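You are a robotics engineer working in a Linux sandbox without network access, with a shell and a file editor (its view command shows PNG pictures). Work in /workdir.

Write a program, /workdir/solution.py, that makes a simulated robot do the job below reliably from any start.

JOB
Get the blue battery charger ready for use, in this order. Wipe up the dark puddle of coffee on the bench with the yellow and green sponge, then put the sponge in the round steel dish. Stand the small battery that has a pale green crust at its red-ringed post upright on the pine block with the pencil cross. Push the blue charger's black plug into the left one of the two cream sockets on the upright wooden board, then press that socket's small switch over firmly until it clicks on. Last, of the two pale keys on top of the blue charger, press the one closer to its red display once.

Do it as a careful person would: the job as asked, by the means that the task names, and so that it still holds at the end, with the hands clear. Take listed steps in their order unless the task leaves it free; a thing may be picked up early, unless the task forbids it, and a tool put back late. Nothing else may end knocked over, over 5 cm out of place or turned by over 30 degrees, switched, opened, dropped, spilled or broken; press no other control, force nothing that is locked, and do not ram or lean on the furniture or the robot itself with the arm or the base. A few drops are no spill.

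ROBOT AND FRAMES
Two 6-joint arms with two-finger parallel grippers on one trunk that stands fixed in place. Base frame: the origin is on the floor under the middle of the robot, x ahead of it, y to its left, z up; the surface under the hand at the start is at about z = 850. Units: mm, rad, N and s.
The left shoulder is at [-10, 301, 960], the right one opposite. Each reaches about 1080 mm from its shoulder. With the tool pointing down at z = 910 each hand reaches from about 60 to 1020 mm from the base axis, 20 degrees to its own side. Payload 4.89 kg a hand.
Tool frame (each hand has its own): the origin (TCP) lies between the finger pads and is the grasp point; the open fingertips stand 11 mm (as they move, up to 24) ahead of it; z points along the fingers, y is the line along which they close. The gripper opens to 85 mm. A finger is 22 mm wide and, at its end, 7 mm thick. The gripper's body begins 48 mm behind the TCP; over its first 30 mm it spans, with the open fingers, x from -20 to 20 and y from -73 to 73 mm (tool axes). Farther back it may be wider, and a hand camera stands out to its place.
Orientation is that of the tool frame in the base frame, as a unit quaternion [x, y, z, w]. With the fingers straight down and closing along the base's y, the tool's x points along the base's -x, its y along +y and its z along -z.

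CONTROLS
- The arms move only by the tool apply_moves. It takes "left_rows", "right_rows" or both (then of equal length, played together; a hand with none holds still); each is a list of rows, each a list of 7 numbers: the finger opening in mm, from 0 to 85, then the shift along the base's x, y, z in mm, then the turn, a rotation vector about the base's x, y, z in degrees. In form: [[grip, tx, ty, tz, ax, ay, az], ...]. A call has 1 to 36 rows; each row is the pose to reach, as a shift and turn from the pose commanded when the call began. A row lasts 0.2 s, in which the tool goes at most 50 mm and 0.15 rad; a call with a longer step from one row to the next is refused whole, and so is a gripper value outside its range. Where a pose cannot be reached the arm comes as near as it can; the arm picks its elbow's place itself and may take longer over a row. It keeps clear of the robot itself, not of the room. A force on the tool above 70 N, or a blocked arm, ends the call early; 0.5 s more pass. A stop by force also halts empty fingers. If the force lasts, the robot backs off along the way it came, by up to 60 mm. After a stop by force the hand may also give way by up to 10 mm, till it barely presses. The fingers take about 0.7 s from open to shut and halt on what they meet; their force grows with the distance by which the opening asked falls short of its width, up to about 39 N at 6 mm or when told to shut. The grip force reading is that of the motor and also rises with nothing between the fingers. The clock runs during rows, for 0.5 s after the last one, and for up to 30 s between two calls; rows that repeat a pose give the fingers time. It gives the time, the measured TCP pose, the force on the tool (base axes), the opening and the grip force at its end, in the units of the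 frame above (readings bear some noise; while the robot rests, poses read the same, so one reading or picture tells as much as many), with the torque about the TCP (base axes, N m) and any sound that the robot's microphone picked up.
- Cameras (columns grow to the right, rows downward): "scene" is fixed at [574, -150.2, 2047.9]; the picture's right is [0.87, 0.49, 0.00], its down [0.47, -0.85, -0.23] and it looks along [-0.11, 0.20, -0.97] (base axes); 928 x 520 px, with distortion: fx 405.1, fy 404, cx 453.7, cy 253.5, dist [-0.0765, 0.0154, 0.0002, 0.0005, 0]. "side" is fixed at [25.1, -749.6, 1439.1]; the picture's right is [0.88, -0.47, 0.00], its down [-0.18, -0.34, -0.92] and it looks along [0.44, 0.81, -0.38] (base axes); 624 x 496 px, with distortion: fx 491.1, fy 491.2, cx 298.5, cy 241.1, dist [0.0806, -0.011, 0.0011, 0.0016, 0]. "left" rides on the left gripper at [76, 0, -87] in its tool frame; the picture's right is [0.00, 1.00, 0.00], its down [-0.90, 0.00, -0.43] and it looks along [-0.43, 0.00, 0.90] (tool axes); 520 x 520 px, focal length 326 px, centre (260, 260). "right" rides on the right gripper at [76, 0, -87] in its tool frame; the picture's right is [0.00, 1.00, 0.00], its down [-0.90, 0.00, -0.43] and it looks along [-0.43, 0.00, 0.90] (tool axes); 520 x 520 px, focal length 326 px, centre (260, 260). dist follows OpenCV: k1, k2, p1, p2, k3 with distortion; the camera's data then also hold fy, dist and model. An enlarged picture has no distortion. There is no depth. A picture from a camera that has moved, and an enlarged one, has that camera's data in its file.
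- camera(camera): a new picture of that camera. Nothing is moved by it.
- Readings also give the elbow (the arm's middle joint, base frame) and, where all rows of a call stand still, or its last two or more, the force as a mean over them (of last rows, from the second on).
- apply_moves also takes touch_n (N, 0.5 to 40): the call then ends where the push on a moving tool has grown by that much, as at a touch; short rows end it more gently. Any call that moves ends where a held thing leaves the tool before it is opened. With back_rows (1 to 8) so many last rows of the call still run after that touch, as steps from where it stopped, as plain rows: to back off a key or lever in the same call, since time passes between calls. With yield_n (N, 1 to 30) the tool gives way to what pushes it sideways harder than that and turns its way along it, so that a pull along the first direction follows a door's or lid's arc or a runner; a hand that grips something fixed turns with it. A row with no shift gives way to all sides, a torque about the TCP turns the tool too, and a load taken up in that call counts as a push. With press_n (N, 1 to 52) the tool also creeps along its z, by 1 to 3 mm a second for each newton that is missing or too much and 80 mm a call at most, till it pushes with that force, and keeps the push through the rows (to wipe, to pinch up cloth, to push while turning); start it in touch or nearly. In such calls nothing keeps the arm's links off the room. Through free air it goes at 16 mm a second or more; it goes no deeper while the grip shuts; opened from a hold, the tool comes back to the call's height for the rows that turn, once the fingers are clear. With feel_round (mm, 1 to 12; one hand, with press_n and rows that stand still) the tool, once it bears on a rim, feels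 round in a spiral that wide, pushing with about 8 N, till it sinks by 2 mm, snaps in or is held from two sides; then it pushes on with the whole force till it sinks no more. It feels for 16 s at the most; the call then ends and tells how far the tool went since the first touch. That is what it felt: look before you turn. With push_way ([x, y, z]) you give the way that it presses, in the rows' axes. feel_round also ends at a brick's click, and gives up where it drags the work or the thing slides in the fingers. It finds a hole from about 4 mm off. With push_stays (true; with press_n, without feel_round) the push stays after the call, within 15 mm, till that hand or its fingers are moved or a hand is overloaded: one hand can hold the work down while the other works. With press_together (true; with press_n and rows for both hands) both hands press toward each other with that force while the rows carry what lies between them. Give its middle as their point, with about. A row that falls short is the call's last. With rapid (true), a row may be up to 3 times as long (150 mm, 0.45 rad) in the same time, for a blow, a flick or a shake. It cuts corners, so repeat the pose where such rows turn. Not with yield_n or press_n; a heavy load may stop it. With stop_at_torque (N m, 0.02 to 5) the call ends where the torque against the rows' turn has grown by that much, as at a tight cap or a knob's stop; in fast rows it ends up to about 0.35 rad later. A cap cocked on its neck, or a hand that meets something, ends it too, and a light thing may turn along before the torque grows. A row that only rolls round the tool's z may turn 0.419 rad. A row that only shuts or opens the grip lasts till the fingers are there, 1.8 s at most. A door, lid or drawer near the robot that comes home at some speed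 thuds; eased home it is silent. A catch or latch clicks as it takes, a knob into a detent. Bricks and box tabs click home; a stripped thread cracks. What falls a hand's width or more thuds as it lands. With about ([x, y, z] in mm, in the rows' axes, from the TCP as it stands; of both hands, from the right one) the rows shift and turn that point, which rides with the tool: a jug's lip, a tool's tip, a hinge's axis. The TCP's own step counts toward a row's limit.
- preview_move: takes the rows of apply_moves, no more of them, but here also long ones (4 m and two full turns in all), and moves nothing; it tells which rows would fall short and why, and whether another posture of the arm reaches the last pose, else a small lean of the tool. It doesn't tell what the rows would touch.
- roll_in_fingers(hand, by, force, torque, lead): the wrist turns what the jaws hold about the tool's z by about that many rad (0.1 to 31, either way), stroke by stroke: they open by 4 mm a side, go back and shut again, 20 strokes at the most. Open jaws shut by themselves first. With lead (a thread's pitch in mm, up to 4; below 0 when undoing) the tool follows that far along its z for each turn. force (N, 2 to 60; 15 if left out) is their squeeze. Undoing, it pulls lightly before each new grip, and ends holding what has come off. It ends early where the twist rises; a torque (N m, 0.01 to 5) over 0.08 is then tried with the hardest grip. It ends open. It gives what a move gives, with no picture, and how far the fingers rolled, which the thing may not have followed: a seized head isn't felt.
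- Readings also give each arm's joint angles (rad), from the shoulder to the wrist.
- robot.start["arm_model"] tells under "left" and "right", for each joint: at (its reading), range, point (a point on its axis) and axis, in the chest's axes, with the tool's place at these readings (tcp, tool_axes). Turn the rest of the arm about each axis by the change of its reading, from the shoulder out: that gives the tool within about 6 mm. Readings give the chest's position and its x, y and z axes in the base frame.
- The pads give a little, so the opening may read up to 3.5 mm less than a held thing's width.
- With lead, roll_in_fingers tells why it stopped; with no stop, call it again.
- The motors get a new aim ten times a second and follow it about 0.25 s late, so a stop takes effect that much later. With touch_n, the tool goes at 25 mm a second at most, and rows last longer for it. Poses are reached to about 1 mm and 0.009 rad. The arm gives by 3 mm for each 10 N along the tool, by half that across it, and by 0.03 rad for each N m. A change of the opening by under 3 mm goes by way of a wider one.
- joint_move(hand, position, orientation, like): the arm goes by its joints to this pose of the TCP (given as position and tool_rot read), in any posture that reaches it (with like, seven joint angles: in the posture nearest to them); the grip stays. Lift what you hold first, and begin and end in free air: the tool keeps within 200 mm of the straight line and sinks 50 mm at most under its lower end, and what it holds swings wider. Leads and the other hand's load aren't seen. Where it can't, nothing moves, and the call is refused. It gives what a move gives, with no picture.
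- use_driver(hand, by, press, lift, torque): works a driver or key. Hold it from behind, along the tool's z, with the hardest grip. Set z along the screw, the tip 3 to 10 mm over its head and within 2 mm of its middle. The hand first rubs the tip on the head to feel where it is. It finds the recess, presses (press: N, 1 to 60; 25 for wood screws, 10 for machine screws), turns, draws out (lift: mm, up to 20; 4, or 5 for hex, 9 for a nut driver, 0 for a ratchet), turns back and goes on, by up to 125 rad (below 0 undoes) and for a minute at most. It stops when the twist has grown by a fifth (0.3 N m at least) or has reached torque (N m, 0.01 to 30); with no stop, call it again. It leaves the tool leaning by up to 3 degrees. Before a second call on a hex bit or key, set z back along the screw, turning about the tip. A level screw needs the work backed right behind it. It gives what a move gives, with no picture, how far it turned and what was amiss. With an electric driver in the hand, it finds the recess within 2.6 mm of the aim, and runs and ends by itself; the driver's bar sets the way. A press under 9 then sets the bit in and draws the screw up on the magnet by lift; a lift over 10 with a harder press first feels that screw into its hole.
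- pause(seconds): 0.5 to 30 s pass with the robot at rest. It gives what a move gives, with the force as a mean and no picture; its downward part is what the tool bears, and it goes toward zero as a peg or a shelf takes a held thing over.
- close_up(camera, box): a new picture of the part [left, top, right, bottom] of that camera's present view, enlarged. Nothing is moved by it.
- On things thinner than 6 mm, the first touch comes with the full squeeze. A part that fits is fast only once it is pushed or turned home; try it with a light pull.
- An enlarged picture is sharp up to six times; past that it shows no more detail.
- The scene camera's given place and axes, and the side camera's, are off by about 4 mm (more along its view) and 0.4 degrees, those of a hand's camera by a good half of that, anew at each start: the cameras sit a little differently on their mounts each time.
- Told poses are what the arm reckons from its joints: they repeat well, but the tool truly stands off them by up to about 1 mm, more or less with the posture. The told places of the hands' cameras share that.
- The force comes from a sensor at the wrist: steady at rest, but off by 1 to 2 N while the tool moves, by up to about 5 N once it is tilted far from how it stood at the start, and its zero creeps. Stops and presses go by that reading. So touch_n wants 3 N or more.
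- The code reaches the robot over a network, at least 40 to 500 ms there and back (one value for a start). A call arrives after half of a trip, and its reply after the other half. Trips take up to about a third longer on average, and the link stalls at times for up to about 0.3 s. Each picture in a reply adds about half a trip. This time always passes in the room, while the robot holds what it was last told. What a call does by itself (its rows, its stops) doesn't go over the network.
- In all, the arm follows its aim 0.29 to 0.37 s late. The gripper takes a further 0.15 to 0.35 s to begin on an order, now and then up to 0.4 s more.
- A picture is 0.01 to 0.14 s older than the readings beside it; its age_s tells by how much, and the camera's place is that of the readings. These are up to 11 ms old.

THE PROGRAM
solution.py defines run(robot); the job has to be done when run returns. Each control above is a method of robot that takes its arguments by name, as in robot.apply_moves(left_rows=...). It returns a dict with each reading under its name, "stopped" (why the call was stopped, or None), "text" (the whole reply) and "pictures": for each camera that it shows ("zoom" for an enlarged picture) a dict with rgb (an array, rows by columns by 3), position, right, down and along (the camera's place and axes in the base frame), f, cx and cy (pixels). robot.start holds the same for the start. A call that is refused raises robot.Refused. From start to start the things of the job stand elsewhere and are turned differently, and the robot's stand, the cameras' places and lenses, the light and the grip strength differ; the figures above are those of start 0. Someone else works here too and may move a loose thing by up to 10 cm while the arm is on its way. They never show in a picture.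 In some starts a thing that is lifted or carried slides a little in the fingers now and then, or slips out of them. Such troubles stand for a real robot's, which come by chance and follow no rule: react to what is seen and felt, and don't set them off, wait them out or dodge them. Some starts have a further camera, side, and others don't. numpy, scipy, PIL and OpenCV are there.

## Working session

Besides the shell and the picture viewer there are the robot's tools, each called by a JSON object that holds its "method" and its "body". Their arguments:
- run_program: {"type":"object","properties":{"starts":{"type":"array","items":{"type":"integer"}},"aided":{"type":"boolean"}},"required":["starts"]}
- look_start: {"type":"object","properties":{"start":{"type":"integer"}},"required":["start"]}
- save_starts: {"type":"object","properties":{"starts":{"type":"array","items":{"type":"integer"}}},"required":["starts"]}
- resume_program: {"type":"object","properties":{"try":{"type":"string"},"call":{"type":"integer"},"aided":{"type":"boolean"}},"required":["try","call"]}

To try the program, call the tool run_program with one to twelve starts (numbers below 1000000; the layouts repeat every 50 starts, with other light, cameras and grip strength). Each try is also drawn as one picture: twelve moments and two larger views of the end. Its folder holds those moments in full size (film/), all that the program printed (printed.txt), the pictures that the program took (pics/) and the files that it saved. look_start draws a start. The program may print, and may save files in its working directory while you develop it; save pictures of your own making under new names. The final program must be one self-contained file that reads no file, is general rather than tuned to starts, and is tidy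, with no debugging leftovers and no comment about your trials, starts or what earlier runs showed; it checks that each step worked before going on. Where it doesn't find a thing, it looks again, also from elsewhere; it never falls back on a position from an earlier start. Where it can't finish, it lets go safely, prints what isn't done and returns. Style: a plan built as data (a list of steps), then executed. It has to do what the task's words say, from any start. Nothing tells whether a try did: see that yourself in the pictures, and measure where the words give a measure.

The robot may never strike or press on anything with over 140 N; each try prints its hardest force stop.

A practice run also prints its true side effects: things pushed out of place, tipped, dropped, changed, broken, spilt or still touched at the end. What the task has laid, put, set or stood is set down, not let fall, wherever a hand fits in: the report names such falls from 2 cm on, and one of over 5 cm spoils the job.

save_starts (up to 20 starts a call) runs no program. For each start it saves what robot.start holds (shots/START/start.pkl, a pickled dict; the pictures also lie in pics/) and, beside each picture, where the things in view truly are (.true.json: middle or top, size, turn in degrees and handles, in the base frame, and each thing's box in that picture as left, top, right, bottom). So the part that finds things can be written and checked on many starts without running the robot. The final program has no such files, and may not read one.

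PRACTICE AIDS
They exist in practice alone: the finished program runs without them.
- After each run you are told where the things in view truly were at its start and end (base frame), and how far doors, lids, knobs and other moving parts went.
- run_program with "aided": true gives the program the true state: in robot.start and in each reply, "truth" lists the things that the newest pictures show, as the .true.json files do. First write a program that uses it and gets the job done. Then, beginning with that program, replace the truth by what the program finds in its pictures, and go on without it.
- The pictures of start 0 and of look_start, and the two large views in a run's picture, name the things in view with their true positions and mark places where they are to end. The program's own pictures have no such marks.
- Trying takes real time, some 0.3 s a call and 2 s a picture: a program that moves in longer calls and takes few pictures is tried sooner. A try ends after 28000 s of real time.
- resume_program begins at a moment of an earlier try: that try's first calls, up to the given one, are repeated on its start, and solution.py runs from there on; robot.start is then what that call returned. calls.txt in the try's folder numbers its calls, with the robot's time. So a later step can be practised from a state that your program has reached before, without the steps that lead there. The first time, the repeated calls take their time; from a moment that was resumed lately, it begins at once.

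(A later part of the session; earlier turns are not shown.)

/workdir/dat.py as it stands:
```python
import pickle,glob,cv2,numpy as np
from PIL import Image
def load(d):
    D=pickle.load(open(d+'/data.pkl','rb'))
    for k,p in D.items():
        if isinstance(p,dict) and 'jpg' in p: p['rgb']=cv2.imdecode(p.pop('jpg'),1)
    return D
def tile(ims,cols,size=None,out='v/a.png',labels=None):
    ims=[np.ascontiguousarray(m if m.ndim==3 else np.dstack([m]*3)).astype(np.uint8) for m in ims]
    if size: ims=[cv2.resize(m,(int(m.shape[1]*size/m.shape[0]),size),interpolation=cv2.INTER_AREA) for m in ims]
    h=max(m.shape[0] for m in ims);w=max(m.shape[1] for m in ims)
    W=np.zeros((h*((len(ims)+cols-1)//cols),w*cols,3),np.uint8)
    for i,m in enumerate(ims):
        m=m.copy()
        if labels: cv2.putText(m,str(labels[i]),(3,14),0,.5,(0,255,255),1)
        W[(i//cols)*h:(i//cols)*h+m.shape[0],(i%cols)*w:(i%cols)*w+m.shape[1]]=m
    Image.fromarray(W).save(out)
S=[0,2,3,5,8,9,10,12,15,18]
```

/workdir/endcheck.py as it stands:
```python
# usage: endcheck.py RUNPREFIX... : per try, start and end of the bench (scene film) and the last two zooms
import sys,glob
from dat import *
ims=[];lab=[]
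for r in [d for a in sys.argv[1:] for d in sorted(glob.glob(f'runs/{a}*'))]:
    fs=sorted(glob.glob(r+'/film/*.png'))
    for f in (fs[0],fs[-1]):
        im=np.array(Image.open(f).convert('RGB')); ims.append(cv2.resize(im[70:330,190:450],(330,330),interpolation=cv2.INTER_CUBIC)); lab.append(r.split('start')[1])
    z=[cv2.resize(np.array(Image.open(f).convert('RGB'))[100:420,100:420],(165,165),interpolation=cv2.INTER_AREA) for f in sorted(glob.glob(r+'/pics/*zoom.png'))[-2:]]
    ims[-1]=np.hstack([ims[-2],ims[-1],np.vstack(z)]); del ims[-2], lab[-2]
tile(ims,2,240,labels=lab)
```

```bash
cd /workdir; python - <<'E'
from dat import *
ims=[];lab=[]
for r,ns in (('414','055 057 069 071 076'),('415','054 056 068 071 076'),('418','056 059 070 073 078')):
    for n in ns.split():
        ims.append(np.array(Image.open(f'runs/032_start{r}/pics/{n}_right.png').convert('RGB'))); lab.append(r+' '+n)
tile(ims,5,280,labels=lab)
E
sed -n 44,62p runs/032_start414/calls.txt | tr '\n' ';'; sed -n 118,146p src/g_job.py
```

```text
44 108.5 s camera;45 110.4 s apply_moves;46 111.9 s apply_moves;47 113.5 s apply_moves;48 115.6 s apply_moves;49 117.3 s pause;50 118.7 s apply_moves;51 120.2 s apply_moves;52 123.8 s apply_moves;53 124.0 s camera;54 127.9 s apply_moves;55 128.1 s camera;56 130.4 s apply_moves;57 130.6 s camera;58 135.4 s apply_moves;59 135.6 s camera;60 137.9 s apply_moves;61 139.4 s apply_moves;62 143.0 s apply_moves;            self.room.travel_to_any(hand, hovering(last.p + ahead, height))
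            view = self.look(hand)
            found = self.detect(view, name, (last.p, reach))
            if found is None:
                self.search([name])
                continue
            self.known[name] = found[1]
            if np.linalg.norm((found[1].p - last.p)[:2]) < 45:
                return found, view
        raise Trouble(f"could not get a good look at the {name}")

    def approach_gap(self, hand, pose, opening, name="plug"):
        """The least gap while a hand comes straight in to a grasp on the named thing."""
        return min(self.room.gap(hand, pose.backed(back), (name, "arm"), opening) for back in (0, 30, 70))

    def best_grasp(self, hand, name, depth, width, shifts):
        """The freest grasp across a box: (gap, pose, opening)."""
        top, options = self.known[name], []
        for flip in (0, 180):
            for shift in shifts:
                for pitch in (0, 14, -14, 28, -28):
                    for opening in (OPEN, width + 11):
                        pose = top @ Pose([shift, 0, -depth], turn("y", pitch) @ turn("z", flip) @ DOWN)
                        gap = self.approach_gap(hand, pose, opening, name)
                        if gap > -50:
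                            twist = abs(self.rig.arms[hand].solve(pose)["joints"][5])
                            cost = 0.1 * abs(shift) + 0.12 * abs(pitch) + 0.01 * twist + 0.1 * (OPEN - opening)
                            options.append((min(gap, 7.0) - cost, gap, pose, opening))
        return max(options, key=lambda option: option[0])[1:] if options else (-999.0, None, OPEN)
```

View /workdir/v/a.png

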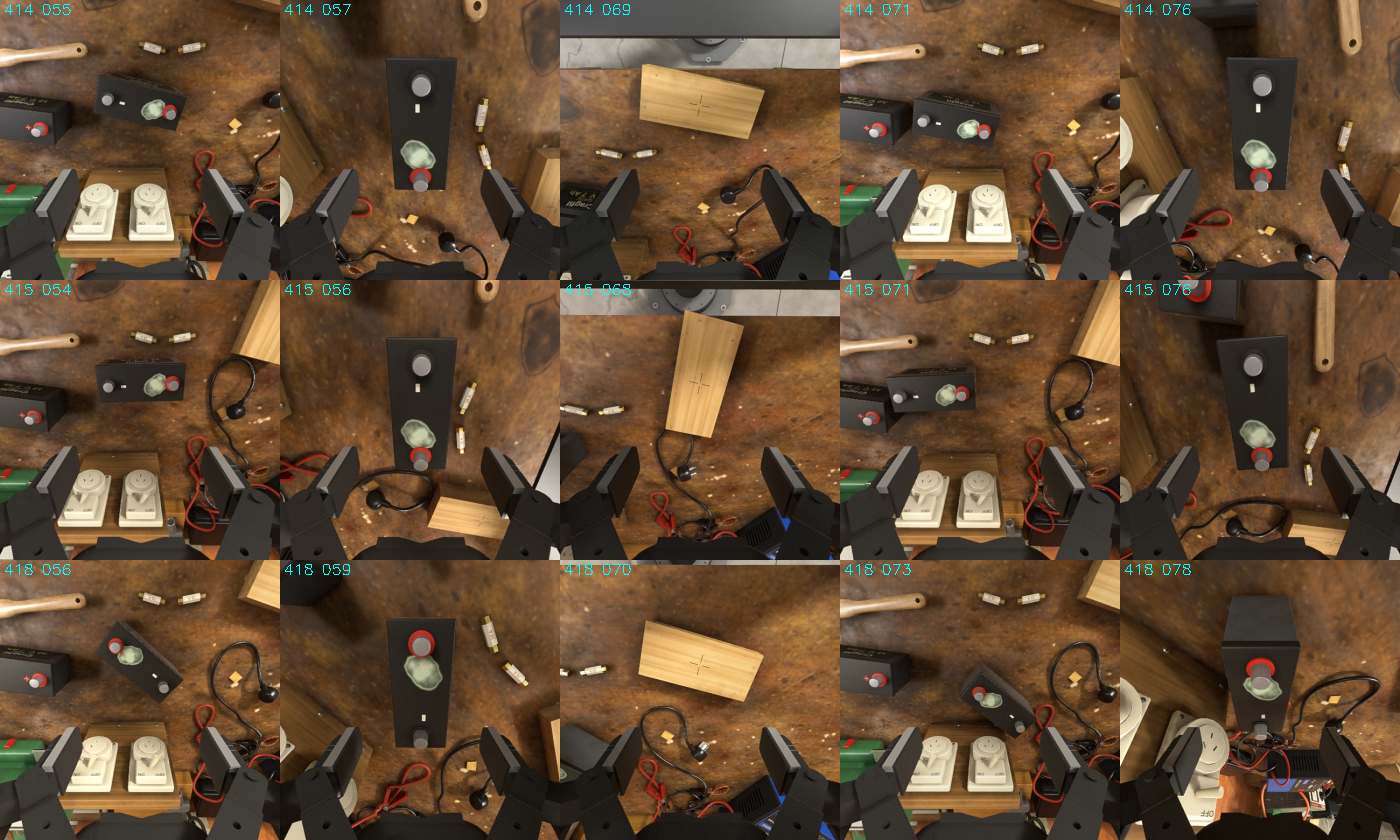

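{"method": "run_program", "body": {"starts": [422,423,424,425,426,427,428,429,430,431,432,433]}}

```text
start 422: the program ran to its end; ended at 337 s after 152 calls; force stops 0; side effects: none; picture: runs/033_start422/film.png
truly, at the start (base frame, mm): sponge middle [337.0, 307.0, 866.0]; steel parts dish middle [322.0, 493.0, 871.0], turned -65.0 degrees; gate battery middle [471.0, -265.0, 897.0], turned -107.0 degrees; marked pine block middle [340.0, -6.0, 867.0], turned 5.0 degrees; blue charger plug middle [538.0, 48.0, 871.0], turned 79.0 degrees; inner bench outlet middle [648.0, -250.0, 1003.0], turned -90.0 degrees; inner bench outlet switch middle [625.0, -245.0, 1033.0], turned to 0.0 degrees (shut 0.0, open 48.0); rate key middle [781.0, 274.0, 940.0], slid to -0.0 (shut 0.0, open 2.0); outer bench outlet switch middle [625.0, -345.0, 1033.0], turned to 0.0 degrees (shut 0.0, open 48.0); cartridge fuse middle [384.0, -170.0, 857.0], turned -80.0 degrees; cartridge fuse middle [384.0, -245.0, 857.0], turned -105.0 degrees; wood chip middle [543.0, -45.0, 852.0], turned -120.0 degrees
truly, at the end (base frame, mm): sponge middle [323.0, 494.0, 880.0]; steel parts dish middle [322.0, 493.0, 871.0], turned -65.0 degrees; gate battery middle [336.0, -6.0, 932.0], turned -175.0 degrees; marked pine block middle [340.0, -6.0, 867.0], turned 5.0 degrees; blue charger plug middle [626.0, -250.0, 979.0], turned -90.0 degrees; inner bench outlet middle [648.0, -250.0, 1003.0], turned -90.0 degrees; inner bench outlet switch middle [625.0, -255.0, 1033.0], turned to 48.0 degrees (shut 0.0, open 48.0); rate key middle [781.0, 274.0, 940.0], slid to -0.0 (shut 0.0, open 2.0); outer bench outlet switch middle [625.0, -345.0, 1033.0], turned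 to 0.0 degrees (shut 0.0, open 48.0); wire brush middle [400.0, -500.0, 870.0], turned -85.0 degrees; alarm battery middle [510.0, -500.0, 897.0], turned -98.0 degrees; degreaser spray middle [275.0, -710.0, 985.0], turned -90.0 degrees; cartridge fuse middle [384.0, -245.0, 857.0], turned -105.0 degrees
truly, parts that move: inner bench outlet switch turns from 0 (shut) to 48 (open) degrees: 0 at the start, 0 to 48 on the way, 48 at the end; rate key slides from 0 (shut) to 2 (open) mm: -0 at the start, -0 to -0 on the way, -0 at the end; outer bench outlet switch turns from 0 (shut) to 48 (open) degrees: 0 at the start, 0 to 0 on the way, 0 at the end; start key slides from 0 (shut) to 2 (open) mm: -0 at the start, -0 to -0 on the way, -0 at the end; blue charger black clamp lever turns from 0 (shut) to 28 (open) degrees: -0 at the start, -0 to -0 on the way, -0 at the end; blue charger red clamp lever turns from 0 (shut) to 28 (open) degrees: -0 at the start, -0 to -0 on the way, -0 at the end; drill chuck turns from 0 (shut) to 360 (open) degrees: 0 at the start, 0 to 0 on the way, 0 at the end; drill trigger slides from 0 (shut) to 7 (open) mm: -0 at the start, -0 to -0 on the way, -0 at the end
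The job is done.

start 423: the program ran to its end; ended at 370 s after 154 calls; force stops 0; side effects: none; picture: runs/033_start423/film.png
truly, at the start (base frame, mm): sponge middle [348.0, 174.0, 866.0]; steel parts dish middle [353.0, 451.0, 871.0], turned -158.0 degrees; gate battery middle [527.0, -264.0, 897.0], turned 74.0 degrees; marked pine block middle [433.0, -70.0, 867.0], turned 178.0 degrees; blue charger plug middle [635.0, -94.0, 871.0], turned 14.0 degrees; inner bench outlet middle [698.0, -250.0, 1003.0], turned -90.0 degrees; inner bench outlet switch middle [675.0, -245.0, 1033.0], turned to 0.0 degrees (shut 0.0, open 48.0); rate key middle [831.0, 274.0, 940.0], slid to -0.0 (shut 0.0, open 2.0); outer bench outlet switch middle [675.0, -345.0, 1033.0], turned to 0.0 degrees (shut 0.0, open 48.0); cartridge fuse middle [434.0, -170.0, 857.0], turned -80.0 degrees; cartridge fuse middle [434.0, -245.0, 857.0], turned -105.0 degrees; wood chip middle [593.0, -45.0, 852.0], turned -120.0 degrees
truly, at the end (base frame, mm): sponge middle [354.0, 451.0, 880.0]; steel parts dish middle [353.0, 451.0, 871.0], turned -158.0 degrees; gate battery middle [432.0, -71.0, 932.0], turned -2.0 degrees; marked pine block middle [433.0, -70.0, 867.0], turned 178.0 degrees; blue charger plug middle [676.0, -250.0, 979.0], turned -90.0 degrees; inner bench outlet middle [698.0, -250.0, 1003.0], turned -90.0 degrees; inner bench outlet switch middle [675.0, -255.0, 1033.0], turned to 48.0 degrees (shut 0.0, open 48.0); rate key middle [831.0, 274.0, 940.0], slid to -0.0 (shut 0.0, open 2.0); spray bottle trigger middle [325.0, -673.0, 1075.0], turned to -0.0 degrees (shut 0.0, open 20.0); outer bench outlet switch middle [675.0, -345.0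, 1033.0], turned to 0.0 degrees (shut 0.0, open 48.0); wire brush middle [450.0, -500.0, 870.0], turned -85.0 degrees; alarm battery middle [560.0, -500.0, 897.0], turned -98.0 degrees; degreaser spray middle [325.0, -710.0, 985.0], turned -90.0 degrees; cartridge fuse middle [434.0, -245.0, 857.0], turned -105.0 degrees
truly, parts that move: inner bench outlet switch turns from 0 (shut) to 48 (open) degrees: 0 at the start, 0 to 48 on the way, 48 at the end; rate key slides from 0 (shut) to 2 (open) mm: -0 at the start, -0 to -0 on the way, -0 at the end; outer bench outlet switch turns from 0 (shut) to 48 (open) degrees: 0 at the start, 0 to 0 on the way, 0 at the end; start key slides from 0 (shut) to 2 (open) mm: -0 at the start, -0 to -0 on the way, -0 at the end; blue charger black clamp lever turns from 0 (shut) to 28 (open) degrees: -0 at the start, -0 to -0 on the way, -0 at the end; blue charger red clamp lever turns from 0 (shut) to 28 (open) degrees: -0 at the start, -0 to -0 on the way, -0 at the end; drill chuck turns from 0 (shut) to 360 (open) degrees: 0 at the start, 0 to 0 on the way, 0 at the end; spray bottle trigger turns from 0 (shut) to 20 (open) degrees: -0 at the start, -0 to -0 on the way, -0 at the end
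The job is done.

start 424: the program ran to its end; ended at 377 s after 167 calls; force stops 0; side effects: none; picture: runs/033_start424/film.png
truly, at the start (base frame, mm): sponge middle [301.0, 174.0, 866.0]; steel parts dish middle [301.0, 501.0, 871.0], turned 91.0 degrees; gate battery middle [487.0, -257.0, 897.0], turned -120.0 degrees; marked pine block middle [346.0, -49.0, 867.0], turned -13.0 degrees; blue charger plug middle [540.0, -38.0, 870.0], turned -90.0 degrees; inner bench outlet middle [648.0, -300.0, 1003.0], turned -90.0 degrees; inner bench outlet switch middle [625.0, -295.0, 1033.0], turned to 0.0 degrees (shut 0.0, open 48.0); rate key middle [781.0, 224.0, 940.0], slid to -0.0 (shut 0.0, open 2.0); start key middle [764.0, 203.0, 940.0], slid to -0.0 (shut 0.0, open 2.0)
truly, at the end (base frame, mm): sponge middle [308.0, 501.0, 880.0]; steel parts dish middle [301.0, 501.0, 871.0], turned 91.0 degrees; gate battery middle [347.0, -49.0, 932.0], turned 167.0 degrees; marked pine block middle [346.0, -49.0, 867.0], turned -13.0 degrees; blue charger plug middle [626.0, -300.0, 979.0], turned -90.0 degrees; inner bench outlet middle [648.0, -300.0, 1003.0], turned -90.0 degrees; inner bench outlet switch middle [625.0, -305.0, 1033.0], turned to 48.0 degrees (shut 0.0, open 48.0); rate key middle [781.0, 224.0, 940.0], slid to -0.0 (shut 0.0, open 2.0); outer bench outlet switch middle [625.0, -395.0, 1033.0], turned to 0.0 degrees (shut 0.0, open 48.0); alarm battery middle [510.0, -550.0, 897.0], turned -98.0 degrees; wire brush middle [400.0, -550.0, 870.0], turned -85.0 degrees; cartridge fuse middle [384.0, -295.0, 857.0], turned -105.0 degrees
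truly, parts that move: inner bench outlet switch turns from 0 (shut) to 48 (open) degrees: 0 at the start, 0 to 48 on the way, 48 at the end; rate key slides from 0 (shut) to 2 (open) mm: -0 at the start, -0 to -0 on the way, -0 at the end; start key slides from 0 (shut) to 2 (open) mm: -0 at the start, -0 to -0 on the way, -0 at the end; outer bench outlet switch turns from 0 (shut) to 48 (open) degrees: 0 at the start, 0 to 0 on the way, 0 at the end; blue charger black clamp lever turns from 0 (shut) to 28 (open) degrees: -0 at the start, -0 to -0 on the way, -0 at the end; blue charger red clamp lever turns from 0 (shut) to 28 (open) degrees: -0 at the start, -0 to -0 on the way, -0 at the end; drill chuck turns from 0 (shut) to 360 (open) degrees: 0 at the start, 0 to 0 on the way, 0 at the end; drill trigger slides from 0 (shut) to 7 (open) mm: -0 at the start, -0 to -0 on the way, -0 at the end
The job is done.

start 425: the program ran to its end; ended at 340 s after 156 calls; force stops 0; side effects: none; picture: runs/033_start425/film.png
truly, at the start (base frame, mm): sponge middle [303.0, 219.0, 866.0]; steel parts dish middle [375.0, 592.0, 871.0], turned 138.0 degrees; gate battery middle [506.0, -209.0, 897.0], turned -14.0 degrees; marked pine block middle [357.0, 17.0, 867.0], turned -164.0 degrees; blue charger plug middle [554.0, 59.0, 871.0], turned 97.0 degrees; inner bench outlet middle [648.0, -200.0, 1003.0], turned -90.0 degrees; inner bench outlet switch middle [625.0, -195.0, 1033.0], turned to 0.0 degrees (shut 0.0, open 48.0); rate key middle [781.0, 324.0, 940.0], slid to -0.0 (shut 0.0, open 2.0); outer bench outlet switch middle [625.0, -295.0, 1033.0], turned to 0.0 degrees (shut 0.0, open 48.0); cartridge fuse middle [384.0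, -120.0, 857.0], turned -80.0 degrees; cartridge fuse middle [384.0, -195.0, 857.0], turned -105.0 degrees; wood chip middle [543.0, 5.0, 852.0], turned -120.0 degrees
truly, at the end (base frame, mm): sponge middle [378.0, 587.0, 880.0]; steel parts dish middle [375.0, 592.0, 871.0], turned 138.0 degrees; gate battery middle [356.0, 17.0, 932.0], turned 16.0 degrees; marked pine block middle [357.0, 17.0, 867.0], turned -164.0 degrees; blue charger plug middle [625.0, -200.0, 979.0], turned -91.0 degrees; inner bench outlet middle [648.0, -200.0, 1003.0], turned -90.0 degrees; inner bench outlet switch middle [625.0, -205.0, 1033.0], turned to 48.0 degrees (shut 0.0, open 48.0); rate key middle [781.0, 324.0, 940.0], slid to -0.0 (shut 0.0, open 2.0); spray bottle trigger middle [275.0, -623.0, 1075.0], turned to -0.0 degrees (shut 0.0, open 20.0); outer bench outlet switch middle [625.0, -295.0, 1033.0], turned to 0.0 degrees (shut 0.0, open 48.0); wire brush middle [400.0, -450.0, 870.0], turned -85.0 degrees; alarm battery middle [510.0, -450.0, 897.0], turned -98.0 degrees; degreaser spray middle [275.0, -660.0, 985.0], turned -90.0 degrees
truly, parts that move: inner bench outlet switch turns from 0 (shut) to 48 (open) degrees: 0 at the start, 0 to 48 on the way, 48 at the end; rate key slides from 0 (shut) to 2 (open) mm: -0 at the start, -0 to -0 on the way, -0 at the end; outer bench outlet switch turns from 0 (shut) to 48 (open) degrees: 0 at the start, 0 to 0 on the way, 0 at the end; start key slides from 0 (shut) to 2 (open) mm: -0 at the start, -0 to -0 on the way, -0 at the end; blue charger black clamp lever turns from 0 (shut) to 28 (open) degrees: -0 at the start, -0 to -0 on the way, -0 at the end; blue charger red clamp lever turns from 0 (shut)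 to 28 (open) degrees: -0 at the start, -0 to -0 on the way, -0 at the end; drill chuck turns from 0 (shut) to 360 (open) degrees: 0 at the start, 0 to 0 on the way, 0 at the end; multimeter dial turns from 0 (shut) to 180 (open) degrees: 0 at the start, 0 to 0 on the way, 0 at the end
The job is done.

start 426: the program ran to its end; ended at 327 s after 150 calls; force stops 0; side effects: none; picture: runs/033_start426/film.png
truly, at the start (base frame, mm): sponge middle [480.0, 341.0, 866.0]; steel parts dish middle [291.0, 534.0, 871.0], turned 159.0 degrees; gate battery middle [465.0, -136.0, 897.0], turned -88.0 degrees; marked pine block middle [308.0, 92.0, 867.0], turned 86.0 degrees; blue charger plug middle [575.0, 73.0, 871.0], turned 132.0 degrees; inner bench outlet middle [648.0, -200.0, 1003.0], turned -90.0 degrees; inner bench outlet switch middle [625.0, -195.0, 1033.0], turned to 0.0 degrees (shut 0.0, open 48.0); rate key middle [781.0, 324.0, 940.0], slid to -0.0 (shut 0.0, open 2.0); outer bench outlet switch middle [625.0, -295.0, 1033.0], turned to 0.0 degrees (shut 0.0, open 48.0); cartridge fuse middle [384.0, -120.0, 857.0], turned -80.0 degrees; cartridge fuse middle [384.0, -195.0, 857.0], turned -105.0 degrees; start key middle [764.0, 303.0, 940.0], slid to -0.0 (shut 0.0, open 2.0); wood chip middle [543.0, 5.0, 852.0], turned -120.0 degrees
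truly, at the end (base frame, mm): sponge middle [297.0, 534.0, 880.0]; steel parts dish middle [291.0, 534.0, 871.0], turned 159.0 degrees; gate battery middle [310.0, 90.0, 932.0], turned -94.0 degrees; marked pine block middle [308.0, 92.0, 867.0], turned 86.0 degrees; blue charger plug middle [626.0, -200.0, 979.0], turned -90.0 degrees; inner bench outlet middle [648.0, -200.0, 1003.0], turned -90.0 degrees; inner bench outlet switch middle [625.0, -205.0, 1033.0], turned to 48.0 degrees (shut 0.0, open 48.0); rate key middle [781.0, 324.0, 940.0], slid to -0.0 (shut 0.0, open 2.0); spray bottle trigger middle [275.0, -623.0, 1075.0], turned to -0.0 degrees (shut 0.0, open 20.0); outer bench outlet switch middle [625.0, -295.0, 1033.0], turned to 0.0 degrees (shut 0.0, open 48.0); wire brush middle [400.0, -450.0, 870.0], turned -85.0 degrees; alarm battery middle [510.0, -450.0, 897.0], turned -98.0 degrees; degreaser spray middle [275.0, -660.0, 985.0], turned -90.0 degrees
truly, parts that move: inner bench outlet switch turns from 0 (shut) to 48 (open) degrees: 0 at the start, 0 to 48 on the way, 48 at the end; rate key slides from 0 (shut) to 2 (open) mm: -0 at the start, -0 to -0 on the way, -0 at the end; outer bench outlet switch turns from 0 (shut) to 48 (open) degrees: 0 at the start, 0 to 0 on the way, 0 at the end; start key slides from 0 (shut) to 2 (open) mm: -0 at the start, -0 to -0 on the way, -0 at the end; spray bottle trigger turns from 0 (shut) to 20 (open) degrees: -0 at the start, -0 to -0 on the way, -0 at the end; drill trigger slides from 0 (shut) to 7 (open) mm: -0 at the start, -0 to -0 on the way, -0 at the end; blue charger black clamp lever turns from 0 (shut) to 28 (open) degrees: -0 at the start, -0 to -0 on the way, -0 at the end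; multimeter dial turns from 0 (shut) to 180 (open) degrees: 0 at the start, 0 to 0 on the way, 0 at the end
The job is done.

start 427: the program ran to its end; ended at 385 s after 156 calls; force stops 0; side effects: none; picture: runs/033_start427/film.png
truly, at the start (base frame, mm): sponge middle [435.0, 13.0, 866.0]; steel parts dish middle [426.0, 367.0, 871.0], turned 156.0 degrees; gate battery middle [505.0, -281.0, 897.0], turned -73.0 degrees; marked pine block middle [302.0, -38.0, 867.0], turned -84.0 degrees; blue charger plug middle [525.0, -106.0, 871.0], turned -84.0 degrees; inner bench outlet middle [648.0, -250.0, 1003.0], turned -90.0 degrees; inner bench outlet switch middle [625.0, -245.0, 1033.0], turned to 0.0 degrees (shut 0.0, open 48.0); rate key middle [781.0, 274.0, 940.0], slid to -0.0 (shut 0.0, open 2.0); outer bench outlet switch middle [625.0, -345.0, 1033.0], turned to 0.0 degrees (shut 0.0, open 48.0); cartridge fuse middle [384.0, -245.0, 857.0], turned -105.0 degrees; alarm battery middle [510.0, -500.0, 897.0], turned -98.0 degrees; cartridge fuse middle [384.0, -170.0, 857.0], turned -80.0 degrees
truly, at the end (base frame, mm): sponge middle [426.0, 366.0, 880.0]; steel parts dish middle [426.0, 367.0, 871.0], turned 156.0 degrees; gate battery middle [303.0, -38.0, 932.0], turned -84.0 degrees; marked pine block middle [302.0, -38.0, 867.0], turned -84.0 degrees; blue charger plug middle [626.0, -250.0, 979.0], turned -90.0 degrees; inner bench outlet middle [648.0, -250.0, 1003.0], turned -90.0 degrees; inner bench outlet switch middle [625.0, -255.0, 1033.0], turned to 48.0 degrees (shut 0.0, open 48.0); rate key middle [781.0, 274.0, 940.0], slid to -0.0 (shut 0.0, open 2.0); outer bench outlet switch middle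 [625.0, -345.0, 1033.0], turned to 0.0 degrees (shut 0.0, open 48.0); wire brush middle [400.0, -500.0, 870.0], turned -85.0 degrees; alarm battery middle [510.0, -500.0, 897.0], turned -98.0 degrees; degreaser spray middle [275.0, -710.0, 985.0], turned -90.0 degrees; cartridge fuse middle [384.0, -245.0, 857.0], turned -105.0 degrees
truly, parts that move: inner bench outlet switch turns from 0 (shut) to 48 (open) degrees: 0 at the start, 0 to 48 on the way, 48 at the end; rate key slides from 0 (shut) to 2 (open) mm: -0 at the start, -0 to -0 on the way, -0 at the end; outer bench outlet switch turns from 0 (shut) to 48 (open) degrees: 0 at the start, 0 to 0 on the way, 0 at the end; start key slides from 0 (shut) to 2 (open) mm: -0 at the start, -0 to -0 on the way, -0 at the end; blue charger black clamp lever turns from 0 (shut) to 28 (open) degrees: -0 at the start, -0 to -0 on the way, -0 at the end; blue charger red clamp lever turns from 0 (shut) to 28 (open) degrees: -0 at the start, -0 to -0 on the way, -0 at the end; multimeter dial turns from 0 (shut) to 180 (open) degrees: 0 at the start, 0 to 0 on the way, 0 at the end
The job is done.

start 428: the program ran to its end; ended at 376 s after 147 calls; force stops 0; side effects: none; picture: runs/033_start428/film.png
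truly, at the start (base frame, mm): sponge middle [375.0, 147.0, 866.0]; steel parts dish middle [357.0, 304.0, 871.0], turned 5.0 degrees; gate battery middle [495.0, -340.0, 897.0], turned -87.0 degrees; marked pine block middle [382.0, -49.0, 867.0], turned 18.0 degrees; blue charger plug middle [527.0, -43.0, 871.0], turned 172.0 degrees; inner bench outlet middle [648.0, -300.0, 1003.0], turned -90.0 degrees; inner bench outlet switch middle [625.0, -295.0, 1033.0], turned to 0.0 degrees (shut 0.0, open 48.0); rate key middle [781.0, 224.0, 940.0], slid to -0.0 (shut 0.0, open 2.0); blue charger mains cord middle [643.0, 103.0, 899.0]
truly, at the end (base frame, mm): sponge middle [362.0, 303.0, 880.0]; steel parts dish middle [357.0, 304.0, 871.0], turned 5.0 degrees; gate battery middle [387.0, -47.0, 932.0], turned -162.0 degrees; marked pine block middle [382.0, -49.0, 867.0], turned 18.0 degrees; blue charger plug middle [626.0, -300.0, 979.0], turned -90.0 degrees; inner bench outlet middle [648.0, -300.0, 1003.0], turned -90.0 degrees; inner bench outlet switch middle [625.0, -305.0, 1033.0], turned to 48.0 degrees (shut 0.0, open 48.0); rate key middle [781.0, 224.0, 940.0], slid to -0.0 (shut 0.0, open 2.0); spray bottle trigger middle [275.0, -723.0, 1075.0], turned to -0.0 degrees (shut 0.0, open 20.0); outer bench outlet switch middle [625.0, -395.0, 1033.0], turned to 0.0 degrees (shut 0.0, open 48.0); alarm battery middle [510.0, -550.0, 897.0], turned -98.0 degrees; cartridge fuse middle [384.0, -295.0, 857.0], turned -105.0 degrees; wire brush middle [400.0, -550.0, 870.0], turned -85.0 degrees
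truly, parts that move: inner bench outlet switch turns from 0 (shut) to 48 (open) degrees: 0 at the start, 0 to 48 on the way, 48 at the end; rate key slides from 0 (shut) to 2 (open) mm: -0 at the start, -0 to -0 on the way, -0 at the end; outer bench outlet switch turns from 0 (shut) to 48 (open) degrees: 0 at the start, 0 to 0 on the way, 0 at the end; start key slides from 0 (shut) to 2 (open) mm: -0 at the start, -0 to -0 on the way, -0 at the end; blue charger black clamp lever turns from 0 (shut) to 28 (open) degrees: -0 at the start, -0 to -0 on the way, -0 at the end; blue charger red clamp lever turns from 0 (shut) to 28 (open) degrees: -0 at the start, -0 to -0 on the way, -0 at the end; drill trigger slides from 0 (shut) to 7 (open) mm: -0 at the start, -0 to -0 on the way, -0 at the end; spray bottle trigger turns from 0 (shut) to 20 (open) degrees: -0 at the start, -0 to -0 on the way, -0 at the end
The job is done.

start 429: the program ran to its end; ended at 360 s after 158 calls; force stops 0; side effects: none; picture: runs/033_start429/film.png
truly, at the start (base frame, mm): sponge middle [286.0, 221.0, 866.0]; steel parts dish middle [377.0, 387.0, 871.0], turned -17.0 degrees; gate battery middle [495.0, -161.0, 897.0], turned -179.0 degrees; marked pine block middle [312.0, 34.0, 867.0], turned 132.0 degrees; blue charger plug middle [525.0, 72.0, 873.0], turned -43.0 degrees; inner bench outlet middle [648.0, -200.0, 1003.0], turned -90.0 degrees; inner bench outlet switch middle [625.0, -195.0, 1033.0], turned to 0.0 degrees (shut 0.0, open 48.0); rate key middle [781.0, 324.0, 940.0], slid to -0.0 (shut 0.0, open 2.0); outer bench outlet switch middle [625.0, -295.0, 1033.0], turned to 0.0 degrees (shut 0.0, open 48.0); cartridge fuse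 middle [384.0, -120.0, 857.0], turned -80.0 degrees; cartridge fuse middle [384.0, -195.0, 857.0], turned -105.0 degrees
truly, at the end (base frame, mm): sponge middle [380.0, 385.0, 880.0]; steel parts dish middle [377.0, 387.0, 871.0], turned -17.0 degrees; gate battery middle [312.0, 35.0, 932.0], turned 132.0 degrees; marked pine block middle [312.0, 34.0, 867.0], turned 132.0 degrees; blue charger plug middle [626.0, -200.0, 979.0], turned -90.0 degrees; inner bench outlet middle [648.0, -200.0, 1003.0], turned -90.0 degrees; inner bench outlet switch middle [625.0, -205.0, 1033.0], turned to 48.0 degrees (shut 0.0, open 48.0); rate key middle [781.0, 324.0, 940.0], slid to -0.0 (shut 0.0, open 2.0); spray bottle trigger middle [275.0, -623.0, 1075.0], turned to -0.0 degrees (shut 0.0, open 20.0); outer bench outlet switch middle [625.0, -295.0, 1033.0], turned to 0.0 degrees (shut 0.0, open 48.0); wire brush middle [400.0, -450.0, 870.0], turned -85.0 degrees; alarm battery middle [510.0, -450.0, 897.0], turned -98.0 degrees; degreaser spray middle [275.0, -660.0, 985.0], turned -90.0 degrees
truly, parts that move: inner bench outlet switch turns from 0 (shut) to 48 (open) degrees: 0 at the start, 0 to 48 on the way, 48 at the end; rate key slides from 0 (shut) to 2 (open) mm: -0 at the start, -0 to -0 on the way, -0 at the end; outer bench outlet switch turns from 0 (shut) to 48 (open) degrees: 0 at the start, 0 to 0 on the way, 0 at the end; spray bottle trigger turns from 0 (shut) to 20 (open) degrees: -0 at the start, -0 to -0 on the way, -0 at the end; start key slides from 0 (shut) to 2 (open) mm: -0 at the start, -0 to -0 on the way, -0 at the end; blue charger black clamp lever turns from 0 (shut) to 28 (open) degrees: -0 at the start, -0 to -0 on the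 way, -0 at the end; blue charger red clamp lever turns from 0 (shut) to 28 (open) degrees: -0 at the start, -0 to -0 on the way, -0 at the end; multimeter dial turns from 0 (shut) to 180 (open) degrees: 0 at the start, 0 to 0 on the way, 0 at the end
The job is done.

start 430: the program ran to its end; ended at 414 s after 163 calls; force stops 0; side effects: none; picture: runs/033_start430/film.png
truly, at the start (base frame, mm): sponge middle [430.0, -40.0, 866.0]; steel parts dish middle [350.0, 349.0, 871.0], turned -100.0 degrees; gate battery middle [487.0, -370.0, 897.0], turned -1.0 degrees; marked pine block middle [299.0, -109.0, 867.0], turned -89.0 degrees; blue charger plug middle [525.0, -165.0, 873.0], turned -8.0 degrees; inner bench outlet middle [648.0, -300.0, 1003.0], turned -90.0 degrees; inner bench outlet switch middle [625.0, -295.0, 1033.0], turned to 0.0 degrees (shut 0.0, open 48.0); rate key middle [781.0, 224.0, 940.0], slid to -0.0 (shut 0.0, open 2.0); outer bench outlet switch middle [625.0, -395.0, 1033.0], turned to 0.0 degrees (shut 0.0, open 48.0)
truly, at the end (base frame, mm): sponge middle [352.0, 351.0, 880.0]; steel parts dish middle [350.0, 349.0, 871.0], turned -100.0 degrees; gate battery middle [298.0, -109.0, 932.0], turned -89.0 degrees; marked pine block middle [299.0, -109.0, 867.0], turned -89.0 degrees; blue charger plug middle [626.0, -300.0, 979.0], turned -90.0 degrees; inner bench outlet middle [648.0, -300.0, 1003.0], turned -90.0 degrees; inner bench outlet switch middle [625.0, -305.0, 1033.0], turned to 48.0 degrees (shut 0.0, open 48.0); rate key middle [781.0, 224.0, 940.0], slid to -0.0 (shut 0.0, open 2.0); spray bottle trigger middle [275.0, -723.0, 1075.0], turned to -0.0 degrees (shut 0.0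, open 20.0); outer bench outlet switch middle [625.0, -395.0, 1033.0], turned to 0.0 degrees (shut 0.0, open 48.0); alarm battery middle [510.0, -550.0, 897.0], turned -98.0 degrees; cartridge fuse middle [384.0, -295.0, 857.0], turned -105.0 degrees; wire brush middle [400.0, -550.0, 870.0], turned -85.0 degrees
truly, parts that move: inner bench outlet switch turns from 0 (shut) to 48 (open) degrees: 0 at the start, 0 to 48 on the way, 48 at the end; rate key slides from 0 (shut) to 2 (open) mm: -0 at the start, -0 to -0 on the way, -0 at the end; outer bench outlet switch turns from 0 (shut) to 48 (open) degrees: 0 at the start, 0 to 0 on the way, 0 at the end; start key slides from 0 (shut) to 2 (open) mm: -0 at the start, -0 to -0 on the way, -0 at the end; blue charger black clamp lever turns from 0 (shut) to 28 (open) degrees: -0 at the start, -0 to -0 on the way, -0 at the end; spray bottle trigger turns from 0 (shut) to 20 (open) degrees: -0 at the start, -0 to -0 on the way, -0 at the end; blue charger red clamp lever turns from 0 (shut) to 28 (open) degrees: -0 at the start, -0 to -0 on the way, -0 at the end; drill trigger slides from 0 (shut) to 7 (open) mm: -0 at the start, -0 to -0 on the way, -0 at the end
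The job is done.

start 431: the program ran to its end; ended at 408 s after 154 calls; force stops 0; side effects: none; picture: runs/033_start431/film.png
truly, at the start (base frame, mm): sponge middle [297.0, 287.0, 866.0]; steel parts dish middle [461.0, 303.0, 871.0], turned -84.0 degrees; gate battery middle [490.0, -199.0, 897.0], turned 83.0 degrees; marked pine block middle [364.0, -57.0, 867.0], turned 2.0 degrees; blue charger plug middle [579.0, 29.0, 871.0], turned -169.0 degrees; inner bench outlet middle [648.0, -250.0, 1003.0], turned -90.0 degrees; inner bench outlet switch middle [625.0, -245.0, 1033.0], turned to 0.0 degrees (shut 0.0, open 48.0); rate key middle [781.0, 274.0, 940.0], slid to -0.0 (shut 0.0, open 2.0); outer bench outlet switch middle [625.0, -345.0, 1033.0], turned to 0.0 degrees (shut 0.0, open 48.0)
truly, at the end (base frame, mm): sponge middle [465.0, 299.0, 880.0]; steel parts dish middle [461.0, 303.0, 871.0], turned -84.0 degrees; gate battery middle [361.0, -58.0, 932.0], turned 2.0 degrees; marked pine block middle [364.0, -57.0, 867.0], turned 2.0 degrees; blue charger plug middle [626.0, -250.0, 979.0], turned -90.0 degrees; inner bench outlet middle [648.0, -250.0, 1003.0], turned -90.0 degrees; inner bench outlet switch middle [625.0, -255.0, 1033.0], turned to 48.0 degrees (shut 0.0, open 48.0); rate key middle [781.0, 274.0, 940.0], slid to -0.0 (shut 0.0, open 2.0); spray bottle trigger middle [275.0, -673.0, 1075.0], turned to -0.0 degrees (shut 0.0, open 20.0); outer bench outlet switch middle [625.0, -345.0, 1033.0], turned to 0.0 degrees (shut 0.0, open 48.0); wire brush middle [400.0, -500.0, 870.0], turned -85.0 degrees; alarm battery middle [510.0, -500.0, 897.0], turned -98.0 degrees; degreaser spray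 middle [275.0, -710.0, 985.0], turned -90.0 degrees; cartridge fuse middle [384.0, -245.0, 857.0], turned -105.0 degrees
truly, parts that move: inner bench outlet switch turns from 0 (shut) to 48 (open) degrees: 0 at the start, 0 to 48 on the way, 48 at the end; rate key slides from 0 (shut) to 2 (open) mm: -0 at the start, -0 to -0 on the way, -0 at the end; outer bench outlet switch turns from 0 (shut) to 48 (open) degrees: 0 at the start, 0 to 0 on the way, 0 at the end; start key slides from 0 (shut) to 2 (open) mm: -0 at the start, -0 to -0 on the way, -0 at the end; blue charger black clamp lever turns from 0 (shut) to 28 (open) degrees: -0 at the start, -0 to -0 on the way, -0 at the end; blue charger red clamp lever turns from 0 (shut) to 28 (open) degrees: -0 at the start, -0 to -0 on the way, -0 at the end; multimeter dial turns from 0 (shut) to 180 (open) degrees: 0 at the start, 0 to 0 on the way, 0 at the end; spray bottle trigger turns from 0 (shut) to 20 (open) degrees: -0 at the start, -0 to -0 on the way, -0 at the end
The job is done.

start 432: the program ran to its end; ended at 338 s after 152 calls; force stops 0; side effects: none; picture: runs/033_start432/film.png
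truly, at the start (base frame, mm): sponge middle [324.0, 104.0, 866.0]; steel parts dish middle [426.0, 328.0, 871.0], turned 119.0 degrees; gate battery middle [493.0, -256.0, 897.0], turned 36.0 degrees; marked pine block middle [415.0, -57.0, 867.0], turned -178.0 degrees; blue charger plug middle [572.0, 12.0, 875.0], turned -97.0 degrees; inner bench outlet middle [648.0, -300.0, 1003.0], turned -90.0 degrees; inner bench outlet switch middle [625.0, -295.0, 1033.0], turned to 0.0 degrees (shut 0.0, open 48.0); rate key middle [781.0, 224.0, 940.0], slid to -0.0 (shut 0.0, open 2.0)
truly, at the end (base frame, mm): sponge middle [430.0, 328.0, 880.0]; steel parts dish middle [426.0, 328.0, 871.0], turned 119.0 degrees; gate battery middle [413.0, -58.0, 932.0], turned 2.0 degrees; marked pine block middle [415.0, -57.0, 867.0], turned -178.0 degrees; blue charger plug middle [626.0, -300.0, 979.0], turned -90.0 degrees; inner bench outlet middle [648.0, -300.0, 1003.0], turned -90.0 degrees; inner bench outlet switch middle [625.0, -305.0, 1033.0], turned to 48.0 degrees (shut 0.0, open 48.0); rate key middle [781.0, 224.0, 940.0], slid to -0.0 (shut 0.0, open 2.0); outer bench outlet switch middle [625.0, -395.0, 1033.0], turned to 0.0 degrees (shut 0.0, open 48.0); alarm battery middle [510.0, -550.0, 897.0], turned -98.0 degrees; wire brush middle [400.0, -550.0, 870.0], turned -85.0 degrees; cartridge fuse middle [384.0, -295.0, 857.0], turned -105.0 degrees
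truly, parts that move: inner bench outlet switch turns from 0 (shut) to 48 (open) degrees: 0 at the start, 0 to 48 on the way, 48 at the end; rate key slides from 0 (shut) to 2 (open) mm: -0 at the start, -0 to -0 on the way, -0 at the end; outer bench outlet switch turns from 0 (shut) to 48 (open) degrees: 0 at the start, 0 to 0 on the way, 0 at the end; start key slides from 0 (shut) to 2 (open) mm: -0 at the start, -0 to -0 on the way, -0 at the end; blue charger black clamp lever turns from 0 (shut) to 28 (open) degrees: -0 at the start, -0 to -0 on the way, -0 at the end; blue charger red clamp lever turns from 0 (shut) to 28 (open) degrees: -0 at the start, -0 to -0 on the way, -0 at the end; multimeter dial turns from 0 (shut) to 180 (open) degrees: 0 at the start, 0 to 0 on the way, 0 at the end; spray bottle trigger turns from 0 (shut) to 20 (open) degrees: -0 at the start, -0 to -0 on the way, -0 at the end
The job is done.

start 433: the program ran to its end; ended at 414 s after 160 calls; force stops 0; side effects: none; picture: runs/033_start433/film.png
truly, at the start (base frame, mm): sponge middle [433.0, 173.0, 866.0]; steel parts dish middle [401.0, 360.0, 871.0], turned 40.0 degrees; gate battery middle [556.0, -280.0, 897.0], turned 172.0 degrees; marked pine block middle [380.0, -23.0, 867.0], turned 25.0 degrees; blue charger plug middle [541.0, -60.0, 871.0], turned -125.0 degrees; inner bench outlet middle [698.0, -250.0, 1003.0], turned -90.0 degrees; inner bench outlet switch middle [675.0, -245.0, 1033.0], turned to 0.0 degrees (shut 0.0, open 48.0); rate key middle [831.0, 274.0, 940.0], slid to -0.0 (shut 0.0, open 2.0); outer bench outlet switch middle [675.0, -345.0, 1033.0], turned to 0.0 degrees (shut 0.0, open 48.0); cartridge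 fuse middle [434.0, -170.0, 857.0], turned -80.0 degrees; cartridge fuse middle [434.0, -245.0, 857.0], turned -105.0 degrees; wood chip middle [593.0, -45.0, 852.0], turned -120.0 degrees
truly, at the end (base frame, mm): sponge middle [402.0, 361.0, 880.0]; steel parts dish middle [401.0, 360.0, 871.0], turned 40.0 degrees; gate battery middle [377.0, -24.0, 932.0], turned -154.0 degrees; marked pine block middle [380.0, -23.0, 867.0], turned 25.0 degrees; blue charger plug middle [675.0, -250.0, 979.0], turned -91.0 degrees; inner bench outlet middle [698.0, -250.0, 1003.0], turned -90.0 degrees; inner bench outlet switch middle [675.0, -255.0, 1033.0], turned to 48.0 degrees (shut 0.0, open 48.0); rate key middle [831.0, 274.0, 940.0], slid to -0.0 (shut 0.0, open 2.0); outer bench outlet switch middle [675.0, -345.0, 1033.0], turned to 0.0 degrees (shut 0.0, open 48.0); wire brush middle [450.0, -500.0, 870.0], turned -85.0 degrees; alarm battery middle [560.0, -500.0, 897.0], turned -98.0 degrees; degreaser spray middle [325.0, -710.0, 985.0], turned -90.0 degrees; cartridge fuse middle [434.0, -245.0, 857.0], turned -105.0 degrees
truly, parts that move: inner bench outlet switch turns from 0 (shut) to 48 (open) degrees: 0 at the start, 0 to 48 on the way, 48 at the end; rate key slides from 0 (shut) to 2 (open) mm: -0 at the start, -0 to -0 on the way, -0 at the end; outer bench outlet switch turns from 0 (shut) to 48 (open) degrees: 0 at the start, 0 to 0 on the way, 0 at the end; start key slides from 0 (shut) to 2 (open) mm: -0 at the start, -0 to -0 on the way, -0 at the end; blue charger black clamp lever turns from 0 (shut) to 28 (open) degrees: -0 at the start, -0 to -0 on the way, -0 at the end; blue charger red clamp lever turns from 0 (shut) to 28 (open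) degrees: -0 at the start, -0 to -0 on the way, -0 at the end; drill trigger slides from 0 (shut) to 7 (open) mm: -0 at the start, -0 to -0 on the way, -0 at the end; multimeter dial turns from 0 (shut) to 180 (open) degrees: 0 at the start, 0 to 0 on the way, 0 at the end
The job is done.
```

```bash
cd /workdir; md5sum solution.py solution_022.py; python endcheck.py 033_
```

```text
70d0efd0dca1d321bbfd3e70a72f38d1  solution.py
70d0efd0dca1d321bbfd3e70a72f38d1  solution_022.py
```

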